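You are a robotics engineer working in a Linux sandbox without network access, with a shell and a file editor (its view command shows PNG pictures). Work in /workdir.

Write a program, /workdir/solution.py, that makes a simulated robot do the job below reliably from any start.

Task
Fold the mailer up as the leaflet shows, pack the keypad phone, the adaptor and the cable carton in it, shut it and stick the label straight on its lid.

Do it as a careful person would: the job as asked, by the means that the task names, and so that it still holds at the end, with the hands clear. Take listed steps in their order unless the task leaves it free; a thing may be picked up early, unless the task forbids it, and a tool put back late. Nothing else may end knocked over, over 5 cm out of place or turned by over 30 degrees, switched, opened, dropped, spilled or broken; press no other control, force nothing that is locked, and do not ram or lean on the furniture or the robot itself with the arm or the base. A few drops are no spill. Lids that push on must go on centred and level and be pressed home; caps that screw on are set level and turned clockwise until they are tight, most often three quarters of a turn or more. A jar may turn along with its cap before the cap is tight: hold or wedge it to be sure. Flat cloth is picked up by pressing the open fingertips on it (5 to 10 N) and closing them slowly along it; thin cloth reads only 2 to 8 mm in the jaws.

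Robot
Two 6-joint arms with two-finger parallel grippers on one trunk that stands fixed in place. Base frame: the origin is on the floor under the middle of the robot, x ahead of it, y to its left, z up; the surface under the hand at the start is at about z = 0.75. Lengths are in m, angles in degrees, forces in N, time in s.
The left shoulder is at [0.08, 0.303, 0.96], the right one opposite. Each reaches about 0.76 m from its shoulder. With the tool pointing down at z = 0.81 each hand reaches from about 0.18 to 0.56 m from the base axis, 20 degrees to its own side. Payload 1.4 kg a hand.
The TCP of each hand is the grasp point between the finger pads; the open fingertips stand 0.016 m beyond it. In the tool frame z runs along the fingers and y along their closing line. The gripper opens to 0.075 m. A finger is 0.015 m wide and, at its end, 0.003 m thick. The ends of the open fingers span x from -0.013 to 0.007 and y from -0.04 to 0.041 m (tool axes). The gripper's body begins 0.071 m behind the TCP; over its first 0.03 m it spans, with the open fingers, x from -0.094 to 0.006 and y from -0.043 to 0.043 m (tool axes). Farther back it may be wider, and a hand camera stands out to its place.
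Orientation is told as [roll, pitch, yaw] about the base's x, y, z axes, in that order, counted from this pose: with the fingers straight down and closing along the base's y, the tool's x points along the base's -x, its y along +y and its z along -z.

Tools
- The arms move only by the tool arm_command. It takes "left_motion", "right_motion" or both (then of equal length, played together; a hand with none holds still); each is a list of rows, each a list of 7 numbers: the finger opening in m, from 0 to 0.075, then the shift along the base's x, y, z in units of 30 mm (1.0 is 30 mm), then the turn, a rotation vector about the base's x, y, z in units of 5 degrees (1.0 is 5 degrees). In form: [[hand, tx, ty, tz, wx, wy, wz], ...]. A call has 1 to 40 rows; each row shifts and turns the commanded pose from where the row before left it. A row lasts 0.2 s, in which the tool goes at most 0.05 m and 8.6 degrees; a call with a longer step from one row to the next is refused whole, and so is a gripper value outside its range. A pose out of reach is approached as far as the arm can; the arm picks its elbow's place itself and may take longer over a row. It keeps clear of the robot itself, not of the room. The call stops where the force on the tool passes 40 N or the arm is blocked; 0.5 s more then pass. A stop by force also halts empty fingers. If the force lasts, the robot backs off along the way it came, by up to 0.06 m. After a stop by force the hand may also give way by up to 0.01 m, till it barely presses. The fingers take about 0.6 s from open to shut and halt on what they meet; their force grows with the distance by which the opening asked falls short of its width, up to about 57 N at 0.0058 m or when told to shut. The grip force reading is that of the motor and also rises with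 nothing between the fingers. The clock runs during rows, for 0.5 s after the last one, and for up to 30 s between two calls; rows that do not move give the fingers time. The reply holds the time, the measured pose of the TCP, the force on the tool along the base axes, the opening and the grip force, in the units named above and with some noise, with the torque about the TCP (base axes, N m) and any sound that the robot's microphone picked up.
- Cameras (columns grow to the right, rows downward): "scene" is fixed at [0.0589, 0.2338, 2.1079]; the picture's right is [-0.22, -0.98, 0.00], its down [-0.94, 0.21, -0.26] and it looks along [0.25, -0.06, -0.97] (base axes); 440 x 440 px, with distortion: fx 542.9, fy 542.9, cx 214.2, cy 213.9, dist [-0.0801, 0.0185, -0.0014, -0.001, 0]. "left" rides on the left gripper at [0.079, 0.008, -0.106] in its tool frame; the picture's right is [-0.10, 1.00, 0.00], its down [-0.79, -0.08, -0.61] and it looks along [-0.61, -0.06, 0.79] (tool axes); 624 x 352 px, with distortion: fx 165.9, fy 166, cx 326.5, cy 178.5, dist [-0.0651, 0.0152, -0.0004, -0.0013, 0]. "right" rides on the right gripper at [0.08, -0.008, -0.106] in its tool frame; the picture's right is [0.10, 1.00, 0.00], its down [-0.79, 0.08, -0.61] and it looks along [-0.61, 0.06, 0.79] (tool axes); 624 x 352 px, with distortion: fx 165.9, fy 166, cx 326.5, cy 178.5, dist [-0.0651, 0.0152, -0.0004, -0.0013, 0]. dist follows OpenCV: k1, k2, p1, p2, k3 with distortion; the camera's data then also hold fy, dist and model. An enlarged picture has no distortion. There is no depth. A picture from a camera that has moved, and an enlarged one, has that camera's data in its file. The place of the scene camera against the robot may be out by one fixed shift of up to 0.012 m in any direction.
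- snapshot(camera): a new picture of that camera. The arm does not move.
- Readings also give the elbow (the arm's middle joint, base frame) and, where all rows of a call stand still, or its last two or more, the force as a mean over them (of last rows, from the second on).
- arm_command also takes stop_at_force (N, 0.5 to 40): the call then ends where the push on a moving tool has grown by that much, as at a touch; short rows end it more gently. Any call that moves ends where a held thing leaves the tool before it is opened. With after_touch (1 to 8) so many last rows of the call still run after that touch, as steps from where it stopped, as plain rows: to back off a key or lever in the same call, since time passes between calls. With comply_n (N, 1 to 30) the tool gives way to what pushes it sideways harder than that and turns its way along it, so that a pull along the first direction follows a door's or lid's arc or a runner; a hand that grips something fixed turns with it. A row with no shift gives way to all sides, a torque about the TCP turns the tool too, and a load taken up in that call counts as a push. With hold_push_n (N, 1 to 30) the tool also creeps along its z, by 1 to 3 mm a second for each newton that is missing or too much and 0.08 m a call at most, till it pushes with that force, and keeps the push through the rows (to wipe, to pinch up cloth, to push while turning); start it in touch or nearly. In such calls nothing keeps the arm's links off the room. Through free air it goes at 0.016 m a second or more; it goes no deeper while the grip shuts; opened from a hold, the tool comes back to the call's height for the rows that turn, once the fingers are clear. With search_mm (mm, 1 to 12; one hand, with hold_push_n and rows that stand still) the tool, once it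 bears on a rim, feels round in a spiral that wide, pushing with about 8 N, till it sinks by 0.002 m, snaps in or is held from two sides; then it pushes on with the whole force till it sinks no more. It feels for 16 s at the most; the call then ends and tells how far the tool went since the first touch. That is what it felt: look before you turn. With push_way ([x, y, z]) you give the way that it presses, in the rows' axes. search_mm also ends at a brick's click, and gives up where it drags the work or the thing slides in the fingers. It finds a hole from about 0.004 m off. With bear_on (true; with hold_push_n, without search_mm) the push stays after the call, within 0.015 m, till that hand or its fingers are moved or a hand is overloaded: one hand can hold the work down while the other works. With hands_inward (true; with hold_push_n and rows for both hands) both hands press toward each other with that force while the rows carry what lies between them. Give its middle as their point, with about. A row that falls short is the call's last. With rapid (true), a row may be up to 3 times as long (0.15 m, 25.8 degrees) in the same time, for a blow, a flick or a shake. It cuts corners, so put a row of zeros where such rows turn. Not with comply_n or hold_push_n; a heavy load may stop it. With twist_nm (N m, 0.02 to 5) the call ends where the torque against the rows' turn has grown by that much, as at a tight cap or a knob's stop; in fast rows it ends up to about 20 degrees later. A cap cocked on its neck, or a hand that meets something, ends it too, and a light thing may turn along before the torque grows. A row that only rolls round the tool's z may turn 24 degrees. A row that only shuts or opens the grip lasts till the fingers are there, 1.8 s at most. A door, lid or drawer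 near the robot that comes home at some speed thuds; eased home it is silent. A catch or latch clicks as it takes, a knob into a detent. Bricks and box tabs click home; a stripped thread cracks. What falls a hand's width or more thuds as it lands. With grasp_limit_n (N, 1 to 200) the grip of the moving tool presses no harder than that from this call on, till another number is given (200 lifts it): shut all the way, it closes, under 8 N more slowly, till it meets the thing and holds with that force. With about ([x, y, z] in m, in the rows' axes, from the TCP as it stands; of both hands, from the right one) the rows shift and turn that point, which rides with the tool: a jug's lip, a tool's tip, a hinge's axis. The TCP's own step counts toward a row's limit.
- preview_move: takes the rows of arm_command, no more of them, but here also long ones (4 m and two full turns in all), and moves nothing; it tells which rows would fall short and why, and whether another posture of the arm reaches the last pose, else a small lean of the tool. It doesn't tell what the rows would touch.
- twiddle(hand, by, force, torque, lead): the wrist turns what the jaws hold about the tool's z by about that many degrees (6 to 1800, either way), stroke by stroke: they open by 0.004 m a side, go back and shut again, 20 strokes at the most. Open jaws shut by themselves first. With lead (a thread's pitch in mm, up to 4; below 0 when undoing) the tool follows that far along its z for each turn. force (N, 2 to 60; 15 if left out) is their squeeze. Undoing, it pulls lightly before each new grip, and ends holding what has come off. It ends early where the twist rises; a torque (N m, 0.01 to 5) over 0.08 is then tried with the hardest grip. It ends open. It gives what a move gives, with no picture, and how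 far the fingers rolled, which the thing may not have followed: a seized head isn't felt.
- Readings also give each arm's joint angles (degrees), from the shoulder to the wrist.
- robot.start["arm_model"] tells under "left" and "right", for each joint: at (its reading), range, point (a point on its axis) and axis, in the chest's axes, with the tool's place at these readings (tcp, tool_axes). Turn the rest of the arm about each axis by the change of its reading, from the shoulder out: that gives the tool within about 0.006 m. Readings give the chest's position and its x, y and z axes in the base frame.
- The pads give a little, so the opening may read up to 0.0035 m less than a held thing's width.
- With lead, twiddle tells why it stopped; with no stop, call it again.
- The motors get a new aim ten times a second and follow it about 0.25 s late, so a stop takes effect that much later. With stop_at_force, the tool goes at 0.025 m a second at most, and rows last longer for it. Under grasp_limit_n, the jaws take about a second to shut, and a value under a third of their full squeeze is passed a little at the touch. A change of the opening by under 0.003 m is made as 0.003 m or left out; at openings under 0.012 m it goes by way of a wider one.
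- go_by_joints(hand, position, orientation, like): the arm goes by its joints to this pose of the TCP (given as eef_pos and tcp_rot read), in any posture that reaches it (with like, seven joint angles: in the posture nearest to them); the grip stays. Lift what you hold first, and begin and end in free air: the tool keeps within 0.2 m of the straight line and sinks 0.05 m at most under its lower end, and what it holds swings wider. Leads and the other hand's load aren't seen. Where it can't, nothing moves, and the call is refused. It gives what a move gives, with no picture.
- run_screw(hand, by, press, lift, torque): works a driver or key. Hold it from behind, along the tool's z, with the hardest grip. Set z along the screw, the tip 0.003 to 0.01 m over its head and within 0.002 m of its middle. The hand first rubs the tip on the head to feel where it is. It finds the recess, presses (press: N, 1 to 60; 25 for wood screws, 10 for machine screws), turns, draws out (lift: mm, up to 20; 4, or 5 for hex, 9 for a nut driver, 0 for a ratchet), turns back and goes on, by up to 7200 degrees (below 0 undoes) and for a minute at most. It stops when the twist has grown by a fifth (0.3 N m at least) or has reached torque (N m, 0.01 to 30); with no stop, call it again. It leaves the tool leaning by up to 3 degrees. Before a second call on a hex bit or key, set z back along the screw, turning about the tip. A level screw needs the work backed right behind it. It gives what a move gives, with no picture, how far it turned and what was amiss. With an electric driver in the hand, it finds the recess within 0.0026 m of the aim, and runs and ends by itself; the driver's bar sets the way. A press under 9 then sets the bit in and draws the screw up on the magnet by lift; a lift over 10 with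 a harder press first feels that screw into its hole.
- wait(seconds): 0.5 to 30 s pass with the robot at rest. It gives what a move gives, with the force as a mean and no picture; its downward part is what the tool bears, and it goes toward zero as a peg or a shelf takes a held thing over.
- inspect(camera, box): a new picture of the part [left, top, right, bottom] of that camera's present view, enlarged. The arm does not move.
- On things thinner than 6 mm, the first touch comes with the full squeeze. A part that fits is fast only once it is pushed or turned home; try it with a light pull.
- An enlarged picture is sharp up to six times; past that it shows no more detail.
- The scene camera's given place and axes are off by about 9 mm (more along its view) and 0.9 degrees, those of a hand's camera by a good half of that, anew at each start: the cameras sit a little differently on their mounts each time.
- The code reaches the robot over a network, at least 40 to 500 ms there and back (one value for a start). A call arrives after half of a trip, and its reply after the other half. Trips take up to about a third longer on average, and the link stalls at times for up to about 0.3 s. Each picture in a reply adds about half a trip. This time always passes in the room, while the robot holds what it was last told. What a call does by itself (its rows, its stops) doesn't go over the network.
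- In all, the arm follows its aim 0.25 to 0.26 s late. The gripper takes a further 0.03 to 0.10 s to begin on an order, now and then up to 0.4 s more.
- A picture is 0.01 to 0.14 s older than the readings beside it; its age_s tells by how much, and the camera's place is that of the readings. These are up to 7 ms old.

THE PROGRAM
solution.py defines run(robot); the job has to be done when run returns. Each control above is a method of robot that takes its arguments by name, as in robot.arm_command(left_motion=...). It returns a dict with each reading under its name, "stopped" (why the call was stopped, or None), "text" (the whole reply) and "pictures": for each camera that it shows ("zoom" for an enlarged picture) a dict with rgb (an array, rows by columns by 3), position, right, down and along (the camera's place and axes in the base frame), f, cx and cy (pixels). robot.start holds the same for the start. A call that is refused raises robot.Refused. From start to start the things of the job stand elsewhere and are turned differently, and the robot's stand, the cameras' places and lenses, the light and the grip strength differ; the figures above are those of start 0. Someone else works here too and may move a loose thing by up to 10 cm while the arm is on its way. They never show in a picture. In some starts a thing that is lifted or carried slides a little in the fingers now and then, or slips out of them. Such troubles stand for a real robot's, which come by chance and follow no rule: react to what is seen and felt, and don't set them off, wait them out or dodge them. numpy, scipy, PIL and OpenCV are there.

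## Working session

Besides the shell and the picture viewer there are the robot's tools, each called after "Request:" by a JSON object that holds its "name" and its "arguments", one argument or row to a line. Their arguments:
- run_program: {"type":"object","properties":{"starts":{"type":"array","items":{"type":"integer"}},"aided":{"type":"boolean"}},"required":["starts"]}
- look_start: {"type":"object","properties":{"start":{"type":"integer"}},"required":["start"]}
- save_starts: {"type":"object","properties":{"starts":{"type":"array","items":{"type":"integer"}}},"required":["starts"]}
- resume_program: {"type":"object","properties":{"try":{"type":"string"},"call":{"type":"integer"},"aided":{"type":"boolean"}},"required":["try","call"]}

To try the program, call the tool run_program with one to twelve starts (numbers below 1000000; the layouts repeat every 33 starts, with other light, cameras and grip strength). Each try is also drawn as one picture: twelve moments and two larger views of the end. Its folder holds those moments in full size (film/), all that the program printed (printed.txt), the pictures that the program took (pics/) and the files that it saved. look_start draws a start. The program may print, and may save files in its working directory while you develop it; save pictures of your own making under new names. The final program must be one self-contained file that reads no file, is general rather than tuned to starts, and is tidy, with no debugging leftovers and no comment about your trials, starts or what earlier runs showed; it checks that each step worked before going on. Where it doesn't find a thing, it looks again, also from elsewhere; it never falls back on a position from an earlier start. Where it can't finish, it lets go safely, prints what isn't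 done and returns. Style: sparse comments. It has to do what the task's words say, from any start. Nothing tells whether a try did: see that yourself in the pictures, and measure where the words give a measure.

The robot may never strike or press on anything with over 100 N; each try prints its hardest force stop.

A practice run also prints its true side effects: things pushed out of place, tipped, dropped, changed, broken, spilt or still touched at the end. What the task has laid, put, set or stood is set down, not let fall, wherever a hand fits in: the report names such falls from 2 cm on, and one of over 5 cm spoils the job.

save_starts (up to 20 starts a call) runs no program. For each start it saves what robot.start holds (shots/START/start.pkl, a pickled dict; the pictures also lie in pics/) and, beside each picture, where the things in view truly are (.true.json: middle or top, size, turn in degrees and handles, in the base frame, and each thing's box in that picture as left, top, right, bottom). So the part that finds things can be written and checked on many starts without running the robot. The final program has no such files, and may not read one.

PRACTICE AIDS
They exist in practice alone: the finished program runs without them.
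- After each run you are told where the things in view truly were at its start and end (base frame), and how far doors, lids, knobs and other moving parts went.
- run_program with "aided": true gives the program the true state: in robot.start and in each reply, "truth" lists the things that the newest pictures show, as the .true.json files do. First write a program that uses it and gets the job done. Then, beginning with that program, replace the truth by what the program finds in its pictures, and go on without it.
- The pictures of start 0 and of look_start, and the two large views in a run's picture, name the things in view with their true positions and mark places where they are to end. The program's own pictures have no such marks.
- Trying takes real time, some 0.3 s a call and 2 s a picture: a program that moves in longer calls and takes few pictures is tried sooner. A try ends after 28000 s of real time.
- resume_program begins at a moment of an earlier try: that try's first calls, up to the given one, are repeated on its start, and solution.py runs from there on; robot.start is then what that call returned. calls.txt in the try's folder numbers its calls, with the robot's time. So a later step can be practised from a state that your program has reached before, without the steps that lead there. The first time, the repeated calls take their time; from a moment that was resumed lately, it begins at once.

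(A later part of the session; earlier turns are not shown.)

```bash
cd /workdir && cat runs/091_start6/log.txt | cut -c1-170 | head -42; grep -h "drag+15" runs/091*/log.txt | cut -c1-110 | awk 'NR%2' | head -40
```

```text
   .find_blank (0.412 0.028 17) [-32   7   1] -1 t0
   .calibrate [0.2 0.2 0.2 0.3 0.2] (0.378 0.026 16) [ 1 -1  1] -0 t0
   .find_blank (0.378 0.026 16) [ 1 -2  1] -0 t0
   .fit_label (0.517 -0.285 -8) 0.0750 1.00
   .find_label (0.517 -0.285 -8) [ 3 -1 75] 1 t0
   .search keypad phone plain 0.89 (0.426 0.335 24) [-1 -1  8] -1 t0
   .search adaptor white 0.93 (0.647 0.248 -20) [10 -1 11] 1 t0
   .search cable carton green 0.90 (0.539 0.271 -34) [ 2 -2  9] 1 t0
#### survey call 21 t=32 real 76
21 #### m[1 -1 1] -0 
== ckpt survey call 21
   .plan 1.7 (0.380 0.020 0) (0.395 0.020 0) (0.395 0.020 0) (0.395 0.020 0) (0.395 0.020 0) (0.390 0.060 5) [] edge 0.273
#### make_room call 21 t=32 real 80
21 #### m[1 -1 1] -0 
== ckpt make_room call 21
   .find_blank (0.378 0.026 16) [ 1 -2  1] -0 t0
23 drag+14 L[1 201 87] F[-2 1 1] w0 R[ 0 -201 86] F[-2 0 0] w0 m[1 -2 1] -0 
24 drag+15 L[74 183 0] F[-3 1 1] w0 R[-53 -198 5] F[3 0 6] w0 m[-16 -2 2] -5 
25 drag+20 L[60 186 1] F[3 -1 -2] w0 R[-57 -198 5] F[4 0 5] w0 m[-17 -3 2] -5 
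26 drag+20 L[55 187 0] F[0 -1 0] w0 R[-58 -198 4] F[3 1 7] w0 m[-17 -3 2] -6 
27 drag+24 L[57 187 22] F[0 0 -1] w0 R[-57 -198 22] F[-1 -1 -2] w0 m[-19 -2 2] -5 
28 drag+25 L[56 188 105] F[1 1 -2] w0 R[-57 -199 106] F[0 0 -2] w0 m[-19 -2 2] -5 
   .find_blank (0.359 0.021 11) [ 1 -2  2] 0 t0
31 drag+14 L[-3 200 86] F[-1 0 0] w0 R[ 1 -202 86] F[0 0 1] w0 m[1 -2 2] 0 
32 drag+15 L[75 192 -1] F[-3 1 1] w0 R[-16 -201 4] F[4 1 6] w0 m[-3 -3 2] -2 
33 drag+20 L[58 194 -1] F[-1 0 0] w0 R[-17 -201 4] F[3 0 6] w0 m[-3 -3 2] -2 
34 drag+24 L[59 193 21] F[0 -1 -2] w0 R[-16 -202 19] F[-1 0 -1] w0 m[-3 -3 2] -2 
35 drag+25 L[58 193 105] F[-1 0 -2] w0 R[-17 -201 104] F[0 -1 -2] w0 m[-3 -3 2] -2 
   .find_blank (0.355 0.020 9) [ 2 -2  2] -0 t0
38 drag+14 L[1 200 86] F[-3 1 1] w0 R[ 0 -199 85] F[-3 0 0] w0 m[2 -2 2] -0 
39 drag+15 L[75 193 1] F[-3 0 -1] w0 R[-6 -202 4] F[4 1 7] w0 m[2 -2 1] -0 
40 drag+20 L[61 194 0] F[0 0 -1] w0 R[-7 -201 4] F[5 0 9] w0 m[1 -2 2] -0 
41 drag+24 L[62 192 22] F[2 -1 -2] w0 R[-5 -201 19] F[1 0 -1] w0 m[1 -2 2] -0 
42 drag+25 L[60 193 107] F[-2 1 -1] w0 R[-5 -200 104] F[-1 0 -2] w0 m[1 -2 2] -0 
   .find_blank (0.354 0.020 9) [ 1 -2  2] 0 t0
45 drag+14 L[-1 200 86] F[0 1 -1] w0 R[ 1 -200 85] F[-2 -1 0] w0 m[1 -2 2] 0 
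46 drag+15 L[75 196 1] F[-2 -1 0] w0 R[-4 -202 4] F[4 0 7] w0 m[1 -2 2] 0 
47 drag+20 L[57 196 -1] F[2 0 -2] w0 R[-4 -202 4] F[4 0 7] w0 m[1 -2 2] 0 
48 drag+24 L[58 196 22] F[1 -1 -2] w0 R[-3 -201 19] F[-2 0 0] w0 m[0 -3 1] 0 
49 drag+25 L[57 197 105] F[-1 -1 -2] w0 R[-5 -201 105] F[-1 0 -2] w0 m[0 -3 1] 0 
   .find_blank (0.353 0.019 9) [ 2 -3  1] 0 t0
52 drag+14 L[1 199 86] F[-2 1 -1] w0 R[ 1 -202 85] F[-2 0 0] w0 m[2 -3 1] 0 
67 drag+15 L[-93 292 3] F[4 -3 4] w0 R[14 -24 4] F[-3 -2 4] w0 m[-13 83 2] 13 
89 drag+15 L[-152 225 4] F[4 0 5] w0 R[46 -123 6] F[-4 -4 8] w0 m[-36 39 2] 22 
24 drag+15 L[10 207 1] F[-3 -1 2] w0 R[15 -200 7] F[-5 0 7] w0 m[10 2 2] -0 
32 drag+15 L[-5 187 5] F[2 4 3] w0 R[-4 -142 6] F[2 2 5] w0 m[-13 -8 2] -0 
31 drag+15 L[-26 184 6] F[5 4 7] w0 R[20 -216 6] F[-4 0 6] w0 m[-2 -9 2] 5 
54 drag+15 L[141 -178 -1] F[4 4 5] w0 R[52 171 8] F[-4 -2 4] w0 m[1 29 2] -45 
70 drag+15 L[210 10 0] F[-2 5 6] w0 R[-86 -3 8] F[3 -4 5] w0 m[5 66 1] -44 
24 drag+15 L[-12 202 5] F[5 0 6] w0 R[22 -199 2] F[-5 -2 5] w0 m[13 0 2] 3 
30 drag+15 L[-12 210 4] F[2 -1 4] w0 R[-15 -191 3] F[5 -2 7] w0 m[-7 9 2] -0 
97 drag+15 L[208 -119 -5] F[0 3 1] w0 R[-68 -31 4] F[2 -6 4] w0 m[-29 64 2] -15 
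111 drag+15 L[202 68 -8] F[-5 8 17] w0 R[-127 -102 -1] F[-7 -3 22] w0 m[24 -33 2] -7 
125 drag+15 L[241 68 -5] F[-3 4 3] w0 R[-69 -88 4] F[-4 -1 5] w0 m[31 4 1] -13 
32 drag+15 L[75 192 -1] F[-3 1 1] w0 R[-16 -201 4] F[4 1 6] w0 m[-3 -3 2] -2 
46 drag+15 L[75 196 1] F[-2 -1 0] w0 R[-4 -202 4] F[4 0 7] w0 m[1 -2 2] 0 
60 drag+15 L[76 196 2] F[-2 -1 0] w0 R[-3 -203 4] F[5 0 6] w0 m[2 -2 1] 0 
74 drag+15 L[75 198 3] F[-2 0 -1] w0 R[-2 -203 4] F[3 0 8] w0 m[2 -2 2] 0 
89 drag+15 L[78 198 4] F[-2 0 0] w0 R[-3 -203 4] F[3 2 8] w0 m[2 -3 2] 0 
105 drag+15 L[77 200 4] F[-2 0 0] w0 R[-3 -204 4] F[2 1 8] w0 m[2 -3 2] 0 
120 drag+15 L[77 199 5] F[-2 0 0] w0 R[-2 -203 4] F[4 1 9] w0 m[2 -3 2] 0 
47 drag+15 L[-81 156 11] F[6 3 9] w0 R[45 -225 3] F[-4 0 5] w0 m[-14 -28 2] 14 
```

```bash
cd /workdir && grep -nE "####|\.plan|STOP|>>" runs/091_start4/log.txt | cut -c1-170 | head -30; awk '/#### fold_ends/{f=1} f' runs/091_start4/log.txt | grep -vE "track|seen m" | cut -c1-140 | head -75
```

```text
9:#### survey call 21 t=32 real 69
10:21 #### m[-2 2 1] -1 
12:   .plan 45.3 (0.365 0.030 20) (0.400 0.060 10) (0.395 0.050 10) (0.400 0.180 5) (0.400 0.060 5) (0.400 0.060 5) ['keypad phone', 'adaptor', 'cable carton'] edge 0.173
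54:  [56] >> left hand out of reach, approached as far as the arm can: row 12 (row 12: the arm would meet the robot's body; short by 0.014 m and 1.0 degrees)
94:#### make_room call 86 t=165 real 287
95:86 #### m[-2 2 1] -1 
113:  [105] >> right hand out of reach, approached as far as the arm can: row 26 (row 26: the arm would meet the robot's body; short by 0.004 m and 0.0 degrees)
115:  [106] >> right hand out of reach, approached as far as the arm can: row 1 (row 1: the arm would meet the robot's body; short by 0.017 m and 3.0 degrees)
127:  [119] STOP stopped in row 8 (right hand): the force on the tool passed its limit at 40 N (the readings are from after the stop); the commanded pose is now the measu
141:#### place_blank call 175 t=359 real 642
142:175 #### m[3 -8 2] -2 
346:#### fold_ends call 368 t=781 real 1777
347:368 #### m[4 -9 2] -1 
419:  [432] STOP stopped in row 6 (left hand): the held thing left the tool; the commanded pose is now the measured one [0.2, 1.0, -0.1] [-1.0, -0.3, 1.2]
456:  [466] STOP stopped in row 4 (left hand): the held thing left the tool; the commanded pose is now the measured one [-1.7, 1.1, 0.4] [-0.1, -0.2, 0.3]
567:#### FAIL fold_left_ears Traceback (most recent call last):
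#### fold_ends call 368 t=781 real 1777
368 #### m[4 -9 2] -1 
== ckpt fold_ends call 368
369 take_fron+9 R[-92 -45 109] F[-1 -2 0] w75 m[4 -9 2] -1 bw=81 fw=38 rbe=-7
370 follow+5 R[-91 -43 59] F[0 -1 2] w75 m[4 -9 2] -1 bw=81 fw=38 rbe=-7
371 follow+5 R[-94 -39 65] F[1 2 0] w75 m[4 -9 2] -1 bw=81 fw=38 rbe=-7
372 follow+5 R[-95 -40 64] F[0 1 0] w75 m[4 -9 2] -1 bw=81 fw=38 rbe=-7
373 take_fron+11 R[-81 -41 22] F[0 0 1] w30 m[4 -9 2] -1 bw=81 fw=38 rbe=-7
374 take_fron+12 R[-76 -38 28] F[-1 0 -1] w2 g51 m[2 -5 2] -1 bw=78 fw=47 rbe=-7
375 stand_fro+1 R[-58 -38 35] F[-1 -1 14] w2 g52 m[6 -1 1] -1 bw=78 fw=82 rbe=-7
376 carry+5 R[-54 3 43] F[-2 -2 1] w2 g51 m[6 37 4] -0 t2 bw=77 fw=86 rbe=-7
377 follow+5 R[-54 3 41] F[0 -2 2] w2 g51 m[6 37 3] -0 t1 bw=77 fw=87 rbe=-7
378 follow+5 R[-38 6 42] F[-2 -1 2] w2 g51 m[22 43 3] 1 t2 bw=77 fw=82 rbe=-7
379 follow+5 R[-34 7 42] F[-3 -1 1] w2 g51 m[25 43 4] 1 t2 bw=77 fw=81 rbe=-7
380 carry+8 R[-30 6 36] F[-4 -1 18] w2 g51 m[32 44 1] 1 bw=77 fw=82 rbe=-7
   .measure 0.25 (0.402 0.067 11) err [  5 -10   1] -1 t0 {'back': 77.8, 'lid': 0.0} [77.0, 0.8, 82.2]
   .carry True
382 fold_ear+10 L[68 190 115] F[0 1 1] w0 m[5 -10 1] -1 bw=77 fw=82 lbe=-7 llwg=34 rbe=-7
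383 fold_ear+11 L[90 153 27] F[0 5 2] w0 m[5 -10 1] -1 bw=77 fw=82 lbe=-11 llwg=34
384 follow+5 L[53 147 33] F[0 3 -1] w0 m[5 -10 1] -1 bw=84 fw=82 lbe=28 llwg=34
385 follow+5 L[38 111 39] F[0 1 -2] w0 m[7 -11 1] -3 bw=78 fw=82 lbe=77 llwg=34
386 follow+5 L[29 97 43] F[1 1 -1] w0 m[7 -11 1] -3 bw=76 fw=82 lbe=90 llwg=34
387 follow+5 L[26 89 43] F[0 1 -2] w0 m[7 -11 1] -3 bw=75 fw=82 lbe=99 llwg=34
388 follow+5 L[32 76 44] F[-1 2 0] w0 m[7 -11 1] -3 bw=71 fw=82 lbe=116 llwg=34
389 follow+5 L[46 63 43] F[-1 2 0] w0 m[7 -11 1] -3 bw=65 fw=82 lbe=138 llwg=34
390 follow+5 L[61 54 35] F[-2 1 0] w0 m[7 -11 1] -3 bw=64 fw=82 lbe=162 llwg=34
391 fold_ear+14 L[6 130 44] F[0 -1 -1] w0 m[7 -11 1] -3 fw=82 lbe=85 llwg=34
392 fold_ear+15 L[-4 151 126] F[0 0 -2] w0 m[7 -11 1] -3 bw=64 fw=82 lbe=85 llwg=34
393 fold_ear+10 L[-103 190 121] F[2 0 0] w0 m[8 -11 1] -3 bw=64 fw=82 rbe=-7
394 fold_ear+11 L[-75 134 30] F[0 1 1] w0 m[8 -11 1] -3 bw=64 fw=82 lbe=85
395 follow+5 L[-44 128 34] F[-3 0 0] w0 m[8 -11 1] -3 bw=64 fw=82 lbe=85 lfe=19
396 follow+5 L[-35 120 36] F[-2 2 1] w0 m[8 -11 1] -3 bw=64 fw=82 lbe=85 lfe=33
397 follow+5 L[-28 108 37] F[-2 3 1] w0 m[8 -11 1] -3 bw=64 fw=82 lbe=85 lfe=63
398 follow+5 L[-24 93 39] F[-1 3 0] w0 m[8 -11 1] -3 bw=64 fw=82 lbe=85 lfe=98
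399 follow+5 L[-23 71 47] F[2 2 -2] w0 m[8 -11 1] -3 bw=64 fw=82 lbe=85 lfe=135
400 follow+5 L[-40 60 44] F[0 0 1] w0 m[8 -11 1] -3 bw=64 fw=82 lbe=85 lfe=172
401 follow+5 L[-40 58 43] F[4 4 4] w0 m[8 -11 1] -3 bw=64 fw=82 lbe=85 lfe=172
402 follow+5 L[-41 57 42] F[5 6 7] w0 m[8 -11 1] -3 bw=64 fw=82 lbe=85 lfe=172
403 follow+5 L[-41 56 42] F[5 6 7] w0 m[8 -11 1] -3 bw=64 fw=82 lbe=85 lfe=172
404 follow+5 L[-42 57 42] F[5 5 8] w0 m[8 -11 1] -3 bw=64 fw=81 lbe=85 lfe=172
405 fold_ear+14 L[2 131 38] F[-2 0 -1] w0 m[8 -11 1] -3 fw=82 lbe=85 lfe=101 llwg=34
406 fold_ear+15 L[-8 152 119] F[1 0 -2] w0 m[8 -11 1] -3 fw=82 lbe=85 lfe=101 llwg=34
   .measure 0.29 (0.405 0.067 10) err [  5 -10   1] -2 t0 {'back': 64.2, 'lid': 0.0} [63.5, 0.7, 81.8]
   .see_folds left back ear 85/85 left front ear 105/101
409 stand_bac+3 L[135 161 135] F[0 1 1] w0 m[5 -10 1] -2 bw=64 fw=82 lbe=85 lfe=101 llwg=34 rbe=-7
410 stand_bac+4 L[54 73 120] F[3 1 0] w0 m[5 -10 2] -2 bw=92 fw=82 lbe=85 lfe=101 llwg=34 l=4 rbe=-7
411 stand_bac+5 L[99 165 113] F[-2 -2 1] w0 m[5 -10 1] -2 bw=81 fw=82 lbe=85 lfe=101 llwg=34 rbe=-7
   .measure 0.26 (0.405 0.067 10) err [  6 -10   1] -2 t0 {'back': 82.0, 'lid': 0.0} [81.1, 3.6, 81.8]
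413 stand_fro+1 R[-56 -43 37] F[-3 -5 17] w2 g51 m[6 -10 1] -2 bw=81 fw=87 lbe=85 lfe=101 llwg=34 rbe=-7
414 straddle_+1 L[-4 118 100] F[3 9 2] w35 m[7 -11 1] -3 bw=93 fw=87 lbe=85 lfe=101 llwg=83 l=7
415 follow+5 L[11 100 72] F[-1 4 1] w36 m[12 -14 1] -5 bw=88 fw=86 lbe=85 lfe=101 llwg=113
416 follow+5 L[0 91 71] F[0 1 -1] w36 m[12 -14 1] -5 bw=88 fw=86 lbe=85 lfe=101 llwg=117 l=2
417 straddle_+3 L[8 89 18] F[-1 0 1] w36 m[12 -14 1] -5 bw=81 fw=87 lbe=85 lfe=101 llwg=58
418 clamp_ear+7 L[8 90 17] F[-1 0 1] w34 g6 m[12 -14 1] -5 bw=80 fw=87 lbe=85 lfe=101 llwg=57
   .measure 0.23 (0.412 0.063 6) err [ 6 -9  1] -1 t0 {'back': 82.0, 'lid': 0.0} [80.5, 2.2, 86.6]
420 clamp_ear+13 L[3 91 14] F[0 0 4] w34 g5 m[12 -14 1] -5 bw=80 fw=87 lbe=85 lfe=101 llwg=55
   .measure 0.24 (0.411 0.063 6) err [ 7 -9  1] -1 t0 {'back': 83.0, 'lid': 0.0} [80.3, 2.2, 86.6]
422 clamp_ear+13 L[4 91 14] F[0 0 5] w34 g4 m[12 -14 1] -5 bw=80 fw=87 lbe=85 lfe=101 llwg=54
   .measure 0.25 (0.411 0.063 6) err [ 7 -9  1] -1 t0 {'back': 83.6, 'lid': 0.0} [79.9, 2.2, 86.6]
424 clamp_ear+13 L[4 91 12] F[-1 0 5] w34 g4 m[12 -14 1] -5 bw=80 fw=87 lbe=85 lfe=101 llwg=53
   .measure 0.25 (0.411 0.064 6) err [ 7 -9  1] -1 t0 {'back': 84.2, 'lid': 0.0} [80.3, 2.2, 86.6]
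426 clamp_ear+13 L[4 91 11] F[-1 1 6] w34 g4 m[12 -14 1] -5 bw=80 fw=87 lbe=85 lfe=101 llwg=52
   .measure 0.23 (0.411 0.063 6) err [ 7 -9  1] -1 t0 {'back': 84.8, 'lid': 0.0} [80.3, 2.2, 86.6]
428 clamp_ear+14 L[3 95 11] F[-1 0 6] w32 g50 m[12 -14 1] -5 bw=81 fw=87 lbe=85 lfe=97 llwg=53
429 clamp_ear+15 L[2 96 8] F[-1 0 12] w32 g49 m[12 -14 1] -5 bw=80 fw=86 lbe=85 lfe=97 llwg=53
430 release+2 L[6 97 12] F[-2 1 0] w32 g49 m[12 -14 1] -5 bw=80 fw=87 lbe=85 lfe=96 llwg=53
431 release+3 L[6 96 12] F[-2 1 -1] w32 g49 m[12 -14 1] -5 bw=79 fw=87 lbe=85 lfe=96 llwg=53
  [432] STOP stopped in row 6 (left hand): the held thing left the tool; the commanded pose is now the measured one [0.2, 1.0, -0.1] [-1.0, 
433 recover+7 R[-53 -35 36] F[-1 -1 15] w2 g51 m[9 3 1] -1 bw=76 fw=86 lbe=85 lfe=96 llwg=59 low=5 rbe=-7 rfe=2
434 move+24 L[-40 92 109] F[1 -1 0] w26 m[9 3 1] -1 bw=76 fw=86 lbe=85 lfe=96 llwg=59 low=5 rbe=-7 rfe=2
434 let_go+3 L[-40 92 109] F[1 -1 0] w26 m[9 3 1] -1 bw=76 fw=86 lbe=85 lfe=96 llwg=59 low=5 rbe=-7 rfe=2
   .measure 0.25 (0.407 0.081 10) err [  4 -10   1] -1 t0 {'back': 77.0, 'lid': 0.0} [75.7, 0.7, 85.7]
437 stand_fro+1 R[-56 -44 36] F[-2 -5 20] w2 g51 m[4 -9 1] -1 bw=76 fw=88 lfe=96 rbe=-7 rfe=2
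438 straddle_+1 L[-19 92 99] F[-2 2 0] w36 m[4 -9 1] -1 bw=76 fw=88 lbe=85 lfe=96 llwg=59 low=5 lwt=3 rfe=2
439 follow+5 L[1 92 71] F[-1 2 1] w36 m[4 -9 1] -1 bw=76 fw=88 lbe=85 lfe=96 liw=2 llwg=59 low=5 lwt=3
```

```bash
cd /workdir && awk '/#### fold_left_ears/{f=1} f' runs/091_start22/log.txt | grep -vE "track|seen m" | cut -c1-140 | head -48
```

```text
#### fold_left_ears call 202 t=368 real 876
202 #### m[10 -3 2] -1 bw=86 fw=84 lbe=90 lfe=90
== ckpt fold_left_ears call 202
203 fold_ear+10 R[62 -190 122] F[-1 0 2] w0 m[10 -3 2] -1 bw=86 fw=50 lbe=90 lfe=90 rbe=-2
204 fold_ear+11 R[81 -152 35] F[-2 -4 2] w0 m[10 -3 2] -1 lbe=90 lfe=90 rbe=-5
205 follow+5 R[48 -143 38] F[2 -3 0] w0 m[10 -3 2] -1 lbe=90 lfe=90 rbe=35
206 follow+5 R[33 -114 38] F[1 -1 -1] w0 m[13 -4 2] 1 lbe=89 lfe=90 rbe=77
207 follow+5 R[25 -101 39] F[1 -1 -2] w0 m[13 -4 2] 1 lbe=89 lfe=90 rbe=91
208 follow+5 R[23 -88 40] F[0 -2 -2] w0 m[13 -4 2] 1 lbe=89 lfe=90 rbe=105
209 follow+5 R[25 -76 41] F[-2 -3 1] w0 m[13 -4 2] 1 bw=86 lbe=89 lfe=90 rbe=122
210 follow+5 R[31 -62 38] F[-3 -1 1] w0 m[13 -4 2] 1 bw=86 lbe=89 lfe=90 rbe=140
211 follow+5 R[46 -56 36] F[-3 -1 1] w0 m[13 -4 2] 1 bw=86 lbe=89 lfe=90 rbe=160
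212 fold_ear+14 R[-3 -131 40] F[1 2 0] w0 m[13 -4 2] 1 lbe=89 lfe=90 rbe=83
213 fold_ear+15 R[-10 -153 125] F[1 2 -2] w0 m[13 -4 2] 1 bw=86 fw=50 lbe=89 lfe=90
214 fold_ear+10 R[-101 -190 123] F[0 0 1] w0 m[13 -4 2] 1 bw=86 fw=50 lbe=89 lfe=90
215 fold_ear+11 R[-80 -138 33] F[-4 -3 2] w0 m[13 -4 1] 1 bw=87 lbe=89 lfe=90 rfe=2
216 follow+5 R[-43 -132 37] F[-3 -2 1] w0 m[13 -4 2] 1 lbe=89 lfe=90 rbe=83 rfe=30
217 follow+5 R[-33 -118 37] F[-2 -2 1] w0 m[13 -4 1] 1 lbe=89 lfe=90 rbe=83 rfe=56
218 follow+5 R[-27 -106 37] F[-2 -1 1] w0 m[13 -4 1] 1 lbe=89 lfe=90 rbe=83 rfe=80
219 follow+5 R[-22 -91 37] F[0 -1 0] w0 m[13 -4 2] 1 bw=87 lbe=89 lfe=90 rbe=83 rfe=103
220 follow+5 R[-22 -74 37] F[-1 -2 0] w0 m[13 -4 2] 1 fw=48 lbe=89 lfe=90 rbe=83 rfe=122
221 follow+5 R[-32 -62 36] F[2 0 0] w0 m[13 -4 1] 1 bw=87 fw=46 lbe=89 lfe=90 rbe=83 rfe=141
222 follow+5 R[-41 -56 37] F[2 1 0] w0 m[13 -4 1] 1 bw=87 fw=45 lbe=89 lfe=90 rbe=83 rfe=150
223 fold_ear+14 R[ 3 -132 38] F[-2 1 0] w0 m[13 -4 1] 1 lbe=89 lfe=90 rbe=83 rfe=61
224 fold_ear+15 R[-8 -155 119] F[-1 0 -2] w0 m[13 -4 1] 1 bw=87 fw=44 lbe=89 lfe=90 rfe=61
   .measure 0.36 (0.414 -0.032 1) err [ 9 -3  1] 0 t0 {'back': 87.9, 'lid': 0.0} [87.0, 1.2, 44.4]
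   .see_folds right back ear 85/83 right front ear 100/61
#### fold_right_ears call 226 t=412 real 1019
226 #### m[9 -3 1] 0 bw=87 fw=44 lbe=89 lfe=90 rbe=83
== ckpt fold_right_ears call 226
#### ABORT fold_right_ears
227 release+2 L[11 95 14] F[0 0 -1] w2 g56 m[10 -3 2] 0 bw=87 fw=44 lbe=90 lfe=90 rbe=83
228 release+3 L[12 94 14] F[-1 1 1] w27 m[10 -3 1] 0 bw=77 fw=44 lbe=88 lfe=90 rbe=83
229 let_go+3 L[-43 97 103] F[0 2 -2] w27 m[10 -3 1] 0 bw=77 fw=44 lbe=88 lfe=90
```

```bash
cd /workdir && awk '/#### place_blank/{f=1} /#### fold_ends/{f=0} f' runs/091_start4/log.txt | grep -vE "track|seen m" | cut -c1-130 | awk '{k=$2} k=="follow+5" && last=="follow+5" {buf=$0; next} {if (buf!="") print buf; buf=""; print; last=k}' | head -150
```

```text
#### place_blank call 175 t=359 real 642
175 #### m[3 -8 2] -2 
== ckpt place_blank call 175
176 pry_front+8 L[-77 56 38] F[0 2 1] w75 m[3 -8 2] -2 
177 follow+5 L[-78 59 6] F[1 -1 0] w75 m[3 -8 2] -2 
179 follow+5 L[-81 61 9] F[0 0 -1] w75 m[3 -8 2] -2 
180 pry_front+10 L[-82 58 -1] F[1 -2 24] w75 m[3 -8 1] -2 
181 pry_front+12 L[-82 58 -1] F[-1 0 24] w74 g10 m[3 -8 1] -2 
182 pry_front+12 L[-82 58 -1] F[-3 -1 24] w73 g20 m[3 -8 1] -2 
183 pry_front+16 L[-77 58 13] F[-3 1 16] w69 g4 m[3 -8 1] -2 fw=25
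184 pry_front+16 L[-72 59 19] F[-2 0 13] w68 m[3 -8 1] -2 fw=8
185 pry_front+21 L[-78 60 74] F[1 -2 -2] w75 m[3 -8 2] -2 fw=8
   .pry_front True
   .measure 0.46 (0.358 0.035 23) err [ 3 -8  2] -2 t0 {'back': 0.0, 'lid': 0.0} [0.0, -0.0, 8.1]
187 scoop_fro+3 R[-94 -73 69] F[-4 -7 3] w72 m[3 -8 2] -2 fw=8
188 hold+2 L[90 69 73] F[0 -1 1] w0 m[3 -8 2] -2 fw=8
189 hold+3 L[88 71 3] F[-1 0 17] w0 m[3 -10 2] -2 fw=8
190 hold+5 L[83 74 -4] F[0 1 26] w0 m[3 -10 2] -2 fw=8
191 follow+5 R[-96 -63 28] F[0 0 2] w72 m[3 -10 2] -2 fw=8
192 follow+5 R[-99 -59 33] F[1 0 0] w72 m[3 -10 2] -2 fw=8
193 scoop_fro+8 R[-98 -59 26] F[-1 -1 2] w72 m[3 -10 2] -2 fw=8
194 scoop_fro+8 R[-87 -59 26] F[-1 0 1] w72 m[3 -10 2] -2 fw=8
195 scoop_fro+8 R[-81 -58 24] F[-3 0 1] w72 m[3 -10 2] -2 fw=8
196 follow+5 R[-82 -54 40] F[-1 1 -2] w60 m[3 -10 5] -2 t4 bw=4 fw=12
200 follow+5 R[-80 -56 27] F[-5 0 2] w28 m[5 -11 8] -1 t7 bw=7 fw=16
201 scoop_fro+13 R[-66 -57 36] F[-5 -1 1] w2 g51 m[5 -11 7] -1 t6 bw=6 fw=44 low=2
   .scoop_front True
202 follow+5 R[-63 -57 56] F[2 2 -3] w2 g51 m[7 -11 17] -1 t16 bw=16 fw=38 low=2
209 follow+5 R[6 -56 131] F[2 1 -9] w2 g51 m[36 -12 51] -1 t65 bw=64 fw=12
210 crack_bac+5 R[-50 -56 84] F[3 1 0] w2 g51 m[13 -12 30] -1 t32 bw=31 fw=27 low=2
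211 let_go+3 L[113 125 89] F[0 -1 -1] w0 m[13 -12 30] -1 t31 fw=28
212 crack_bac+7 R[-37 -56 39] F[-5 -1 2] w2 g51 m[11 -10 5] -1 t3 bw=6 fw=101
213 crack_bac+8 R[-69 -57 30] F[1 0 2] w2 g51 m[4 -13 3] -1 t2 fw=50
214 tilt_back+4 L[165 134 119] F[1 0 0] w50 m[4 -13 3] -1 t2 bw=13 fw=50
215 tilt_back+5 L[170 83 46] F[1 2 -1] w44 m[5 -28 2] -5 bw=19 fw=52 llwg=2
216 tilt_back+6 R[-57 -56 49] F[-1 0 -2] w70 m[4 -29 2] -5 bw=19 fw=51 llwg=2
217 tilt_back+8 R[-74 -59 134] F[-1 0 -2] w70 m[4 -29 2] -5 bw=19 fw=51
218 hold+2 R[-28 -63 114] F[-3 -1 -1] w0 m[4 -29 2] -5 bw=19 fw=51
219 hold+3 R[-28 -63 5] F[-1 -1 12] w0 m[4 -29 1] -5 bw=19 fw=51
220 hold+5 R[-30 -65 4] F[-5 -3 22] w0 m[4 -29 1] -5 bw=19 fw=51
221 tilt_back+10 L[168 73 62] F[4 2 -2] w45 m[7 -31 1] -7 bw=25 fw=51 llwg=5
222 follow+5 L[142 72 95] F[4 1 -2] w45 m[7 -31 1] -7 bw=36 fw=51 llwg=22 l=2
226 follow+5 L[-16 69 113] F[1 0 0] w44 m[8 -31 1] -8 bw=22 fw=51
227 tilt_back+13 L[131 139 95] F[-1 -1 -1] w44 m[8 -31 1] -8 bw=22 fw=51 llwg=34
228 let_go+3 R[-25 -63 115] F[-1 1 -2] w0 m[12 -32 20] -8 t19 fw=50 llwg=34
229 raise_bac+3 L[155 155 77] F[0 0 0] w0 m[12 -32 20] -8 t19 fw=50 llwg=34
230 hold+2 R[ 3 -178 112] F[-1 1 0] w0 m[12 -32 20] -8 t19 llwg=34
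231 hold+3 R[ 3 -178 3] F[-1 -1 15] w0 m[9 -30 2] -8 llwg=34
232 hold+5 R[ 2 -177 2] F[-3 -1 26] w0 m[9 -30 2] -8 llwg=34
233 raise_bac+5 L[133 73 97] F[1 0 -1] w0 m[9 -30 2] -8 llwg=34
234 follow+5 L[90 72 116] F[1 -1 -2] w0 m[9 -30 2] -8 llwg=34
243 follow+5 L[-32 46 22] F[1 -1 0] w0 m[9 -30 2] -8 fw=50
244 raise_bac+10 L[84 69 114] F[-2 0 -1] w0 m[9 -30 2] -8 bw=22 llwg=34
245 let_go+3 L[84 160 135] F[-1 -2 -1] w0 m[9 -30 2] -8 
246 let_go+3 R[ 4 -177 121] F[2 -1 -1] w0 m[9 -30 2] -8 llwg=34
   .measure 0.41 (0.372 0.017 16) err [ 4 -8  2] -1 t0 {'back': 25.2, 'lid': 0.0, 'front': 50.0} [22.2, -0.5, 49.5]
249 scoop_fro+3 R[-96 -62 67] F[-2 0 1] w72 m[4 -8 2] -1 bw=22 fw=49
250 hold+2 L[93 70 75] F[-2 0 1] w0 m[4 -8 2] -1 bw=22 fw=49 llwg=34
251 hold+3 L[88 71 2] F[1 2 20] w0 m[6 -8 19] -2 t19 bw=19 fw=48 llwg=34 low=2 l=3
252 hold+5 L[83 74 -5] F[0 1 26] w0 m[6 -8 19] -2 t19 bw=19 fw=48 llwg=34 low=3 l=3
253 follow+5 R[-95 -60 30] F[0 0 1] w72 m[4 -9 12] -2 t12 bw=12 fw=44 llwg=34 low=3 l=3
255 follow+5 R[-98 -59 33] F[2 -1 -2] w72 m[4 -9 13] -2 t12 bw=12 fw=41 llwg=34 low=3 l=3
256 scoop_fro+8 R[-97 -60 25] F[-1 1 1] w72 m[4 -8 11] -2 t10 bw=10 fw=41 llwg=34 low=2 l=3
257 scoop_fro+8 R[-89 -59 25] F[-1 0 0] w72 m[4 -9 14] -2 t14 bw=14 fw=41 llwg=34 low=2 l=3
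258 scoop_fro+8 R[-78 -59 25] F[-2 -1 0] w72 m[4 -9 17] -2 t16 bw=16 fw=41 llwg=34 low=3 l=3
259 follow+5 R[-70 -50 53] F[1 0 -1] w59 m[5 -9 17] -2 t16 bw=16 fw=41 llwg=34 low=3 l=3
261 follow+5 R[-74 -54 31] F[1 1 -2] w29 m[4 -8 12] -2 t11 bw=11 fw=38 llwg=34 low=2 l=3
262 scoop_fro+13 R[-70 -53 36] F[1 -1 -1] w2 g39 m[3 -8 8] -2 t7 bw=7 fw=44 llwg=34 low=2
   .scoop_front True
263 follow+5 R[-65 -54 55] F[0 1 -1] w2 g39 m[4 -8 18] -2 t17 bw=17 fw=38 llwg=34 low=3
270 follow+5 R[6 -57 132] F[-3 -1 -8] w2 g39 m[36 -9 56] -2 t66 bw=62 fw=12 llwg=34 low=3 l=4
271 crack_bac+5 R[-53 -55 80] F[3 3 -2] w2 g39 m[11 -9 29] -2 t30 bw=30 fw=30 llwg=34 low=3
272 let_go+3 L[106 127 89] F[-1 -1 0] w0 m[11 -9 29] -2 t30 fw=30 llwg=34
273 crack_bac+7 R[-44 -54 40] F[-5 -1 3] w2 g39 m[5 -7 7] -2 t6 bw=9 fw=101 llwg=34
274 crack_bac+8 R[-69 -53 31] F[2 0 1] w2 g39 m[4 -8 5] -1 t4 fw=48 llwg=34
275 tilt_back+4 L[166 133 120] F[-1 1 1] w50 m[4 -8 5] -1 t4 bw=7 fw=48 llwg=34
276 tilt_back+5 L[171 84 46] F[3 1 -1] w44 m[5 -12 5] -2 t4 bw=7 fw=48 llwg=56 l=-3
277 tilt_back+6 R[-58 -56 50] F[-1 -1 -1] w70 m[3 -15 5] -4 t4 bw=14 fw=48 llwg=34 l=-2
278 tilt_back+8 R[-74 -57 135] F[1 -1 -1] w70 m[3 -15 6] -4 t5 bw=15 fw=48 llwg=34 l=-2
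279 hold+2 R[-28 -62 114] F[-3 -2 -1] w0 m[3 -15 6] -4 t5 bw=15 fw=48 llwg=34 l=-2
280 hold+3 R[-30 -63 5] F[-3 -2 16] w0 m[3 -15 1] -4 bw=15 fw=48 llwg=34 l=-2
281 hold+5 R[-32 -64 3] F[-6 -4 24] w0 m[3 -15 1] -4 bw=15 fw=48 llwg=34 l=-2
282 tilt_back+10 L[160 68 63] F[3 1 -2] w44 m[3 -15 1] -4 bw=19 fw=48 llwg=39
283 follow+5 L[134 69 94] F[1 1 -1] w44 m[3 -15 1] -4 bw=37 fw=48 llwg=39
288 follow+5 L[-17 68 116] F[1 -1 1] w44 m[8 -17 1] -8 bw=36 fw=48
289 tilt_back+13 L[132 140 96] F[0 -2 -2] w44 m[8 -17 1] -8 bw=35 fw=48 llwg=32
290 let_go+3 R[-25 -62 115] F[0 1 -1] w0 m[10 -16 1] -8 fw=48 llwg=32
291 raise_bac+3 L[155 155 78] F[-2 0 0] w0 m[10 -16 1] -8 fw=48 llwg=32
292 hold+2 R[ 2 -177 112] F[-4 1 0] w0 m[10 -16 1] -8 llwg=32
293 hold+3 R[ 3 -178 3] F[2 -1 16] w0 m[10 -16 2] -8 llwg=32
294 hold+5 R[ 3 -178 2] F[-1 -2 25] w0 m[10 -16 2] -8 llwg=32
295 raise_bac+5 L[135 75 97] F[2 0 -1] w0 m[10 -16 12] -8 t5 bw=40 llwg=53 row=3
296 follow+5 L[88 74 116] F[0 0 -1] w0 m[10 -16 2] -8 llwg=43
305 follow+5 L[-35 47 20] F[0 -1 0] w0 m[10 -16 2] -8 fw=48
306 raise_bac+10 L[84 69 117] F[-1 0 0] w0 m[10 -16 2] -8 bw=36 llwg=43
307 let_go+3 L[84 161 137] F[-1 1 0] w0 m[10 -16 2] -8 llwg=43
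308 let_go+3 R[ 2 -177 120] F[2 1 -1] w0 m[10 -16 2] -8 llwg=43
   .measure 0.39 (0.380 0.012 10) err [ 4 -9  2] -2 t0 {'back': 37.2, 'lid': 0.0, 'front': 47.2} [36.3, -0.0, 47.9]
311 scoop_fro+3 R[-96 -62 67] F[-1 -2 1] w72 m[4 -9 2] -2 bw=36 fw=48
312 hold+2 L[93 71 76] F[-5 2 0] w0 m[4 -9 2] -2 bw=36 fw=48 llwg=43
313 hold+3 L[90 71 2] F[0 1 15] w0 m[6 -8 20] -2 t19 bw=19 fw=45 llwg=42 low=2 l=5
314 hold+5 L[86 73 -4] F[-1 2 26] w0 m[6 -8 20] -2 t20 bw=20 fw=45 llwg=42 low=3 l=5
315 follow+5 R[-95 -60 30] F[0 0 1] w72 m[4 -9 13] -2 t12 bw=12 fw=42 llwg=42 low=3 l=5
317 follow+5 R[-99 -60 32] F[1 -1 -1] w72 m[4 -9 13] -2 t12 bw=12 fw=39 llwg=42 low=3 l=5
318 scoop_fro+8 R[-98 -59 26] F[-1 1 1] w72 m[4 -9 11] -2 t11 bw=10 fw=39 llwg=42 low=2 l=5
319 scoop_fro+8 R[-88 -58 25] F[-1 1 -1] w72 m[5 -9 15] -2 t14 bw=14 fw=39 llwg=42 low=2 l=5
320 scoop_fro+8 R[-79 -58 24] F[-1 0 0] w69 m[6 -9 17] -2 t17 bw=17 fw=39 llwg=42 low=3 l=5
321 follow+5 R[-72 -51 51] F[1 0 0] w60 m[6 -9 18] -2 t18 bw=18 fw=39 llwg=42 low=3 l=5
323 follow+5 R[-75 -54 30] F[0 0 0] w28 m[4 -9 11] -2 t10 bw=10 fw=37 llwg=42 low=2 l=4
324 scoop_fro+13 R[-70 -53 34] F[1 0 0] w2 g49 m[2 -7 7] -2 t6 bw=6 fw=46 llwg=42 low=2 l=4
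   .scoop_front True
325 follow+5 R[-64 -54 56] F[1 1 -1] w2 g49 m[5 -8 18] -2 t17 bw=17 fw=38 llwg=42 low=3 l=4
332 follow+5 R[6 -56 131] F[-1 0 -8] w2 g49 m[35 -9 55] -2 t67 bw=64 fw=10 lbe=-2 llwg=42 low=3 l=6
333 crack_bac+5 R[-53 -54 80] F[2 3 0] w2 g49 m[10 -9 30] -2 t31 bw=31 fw=29 llwg=42 low=3 l=4
334 let_go+3 L[99 129 89] F[0 -1 -2] w0 m[9 -9 29] -2 t30 fw=30 llwg=42
335 crack_bac+7 R[-38 -53 38] F[-3 0 2] w2 g49 m[11 -5 6] 0 t5 bw=25 fw=100 llwg=42
336 crack_bac+8 R[-69 -55 31] F[1 1 2] w2 g48 m[4 -11 5] -2 t3 fw=49 llwg=42
337 tilt_back+4 L[166 134 122] F[1 0 0] w50 m[4 -11 5] -2 t3 fw=49 llwg=42
338 tilt_back+5 L[165 79 49] F[2 0 -1] w44 m[3 -11 5] -2 t3 bw=22 fw=49 llwg=39
339 tilt_back+6 R[-58 -56 50] F[-1 0 -1] w70 m[4 -11 11] -2 t10 bw=22 fw=49 llwg=39
340 tilt_back+8 R[-73 -59 135] F[1 0 -3] w70 m[4 -11 11] -2 t10 bw=22 fw=49 llwg=39
341 hold+2 R[-27 -62 115] F[-2 0 1] w0 m[4 -11 11] -2 t10 bw=22 fw=49 llwg=39
342 hold+3 R[-29 -62 5] F[-3 -2 13] w0 m[4 -11 1] -2 bw=22 fw=49 llwg=39
343 hold+5 R[-30 -64 4] F[-5 -3 24] w0 m[4 -11 1] -2 bw=22 fw=49 llwg=39
344 tilt_back+10 L[157 67 65] F[3 0 -1] w44 m[4 -11 1] -2 bw=24 fw=49 llwg=39
345 follow+5 L[132 68 95] F[3 0 -2] w44 m[4 -11 1] -2 bw=42 fw=49 llwg=39
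349 follow+5 L[-9 67 119] F[4 -2 -2] w44 m[4 -11 1] -2 bw=110 fw=49 llwg=39 l=4
350 tilt_back+13 L[133 141 99] F[-1 -1 2] w44 m[4 -11 1] -2 bw=47 fw=49 llwg=33
351 let_go+3 R[-26 -61 116] F[-1 0 0] w0 m[5 -10 1] -2 bw=47 fw=49 llwg=33
352 raise_bac+3 L[155 155 78] F[-3 0 1] w0 m[5 -10 1] -2 bw=47 fw=49 llwg=33
353 hold+2 R[ 3 -178 112] F[-4 0 0] w0 m[5 -10 1] -2 llwg=33
354 hold+3 R[ 3 -179 3] F[2 -1 14] w0 m[5 -10 2] -2 llwg=33
355 hold+5 R[ 2 -179 2] F[1 -2 25] w0 m[5 -10 2] -2 llwg=33
356 raise_bac+5 L[138 78 98] F[3 2 0] w0 m[5 -10 6] -2 t3 bw=50 llwg=33 row=2
357 follow+5 L[93 77 116] F[1 1 1] w0 m[5 -10 6] -2 t2 bw=74 llwg=33 row=2
363 follow+5 L[-8 28 43] F[5 0 13] w0 m[7 -11 1] -2 bw=145 fw=38 lbe=-16 llwg=34 l=13 rbe=-16
364 raise_bac+10 L[85 70 116] F[-2 0 0] w0 m[7 -11 2] -2 bw=82 lbe=-7 llwg=34 rbe=-7
365 let_go+3 L[84 160 133] F[-2 -2 -1] w0 m[7 -11 2] -2 lbe=-7 llwg=34 rbe=-7
366 let_go+3 R[ 4 -178 121] F[1 1 -2] w0 m[7 -11 2] -2 lbe=-7 llwg=34 rbe=-7
   .measure 0.34 (0.384 0.010 9) err [ 4 -9  2] -1 t0 {'back': 82.4, 'lid': 0.0, 'front': 37.4} [81.8, 1.4, 37.6]
```

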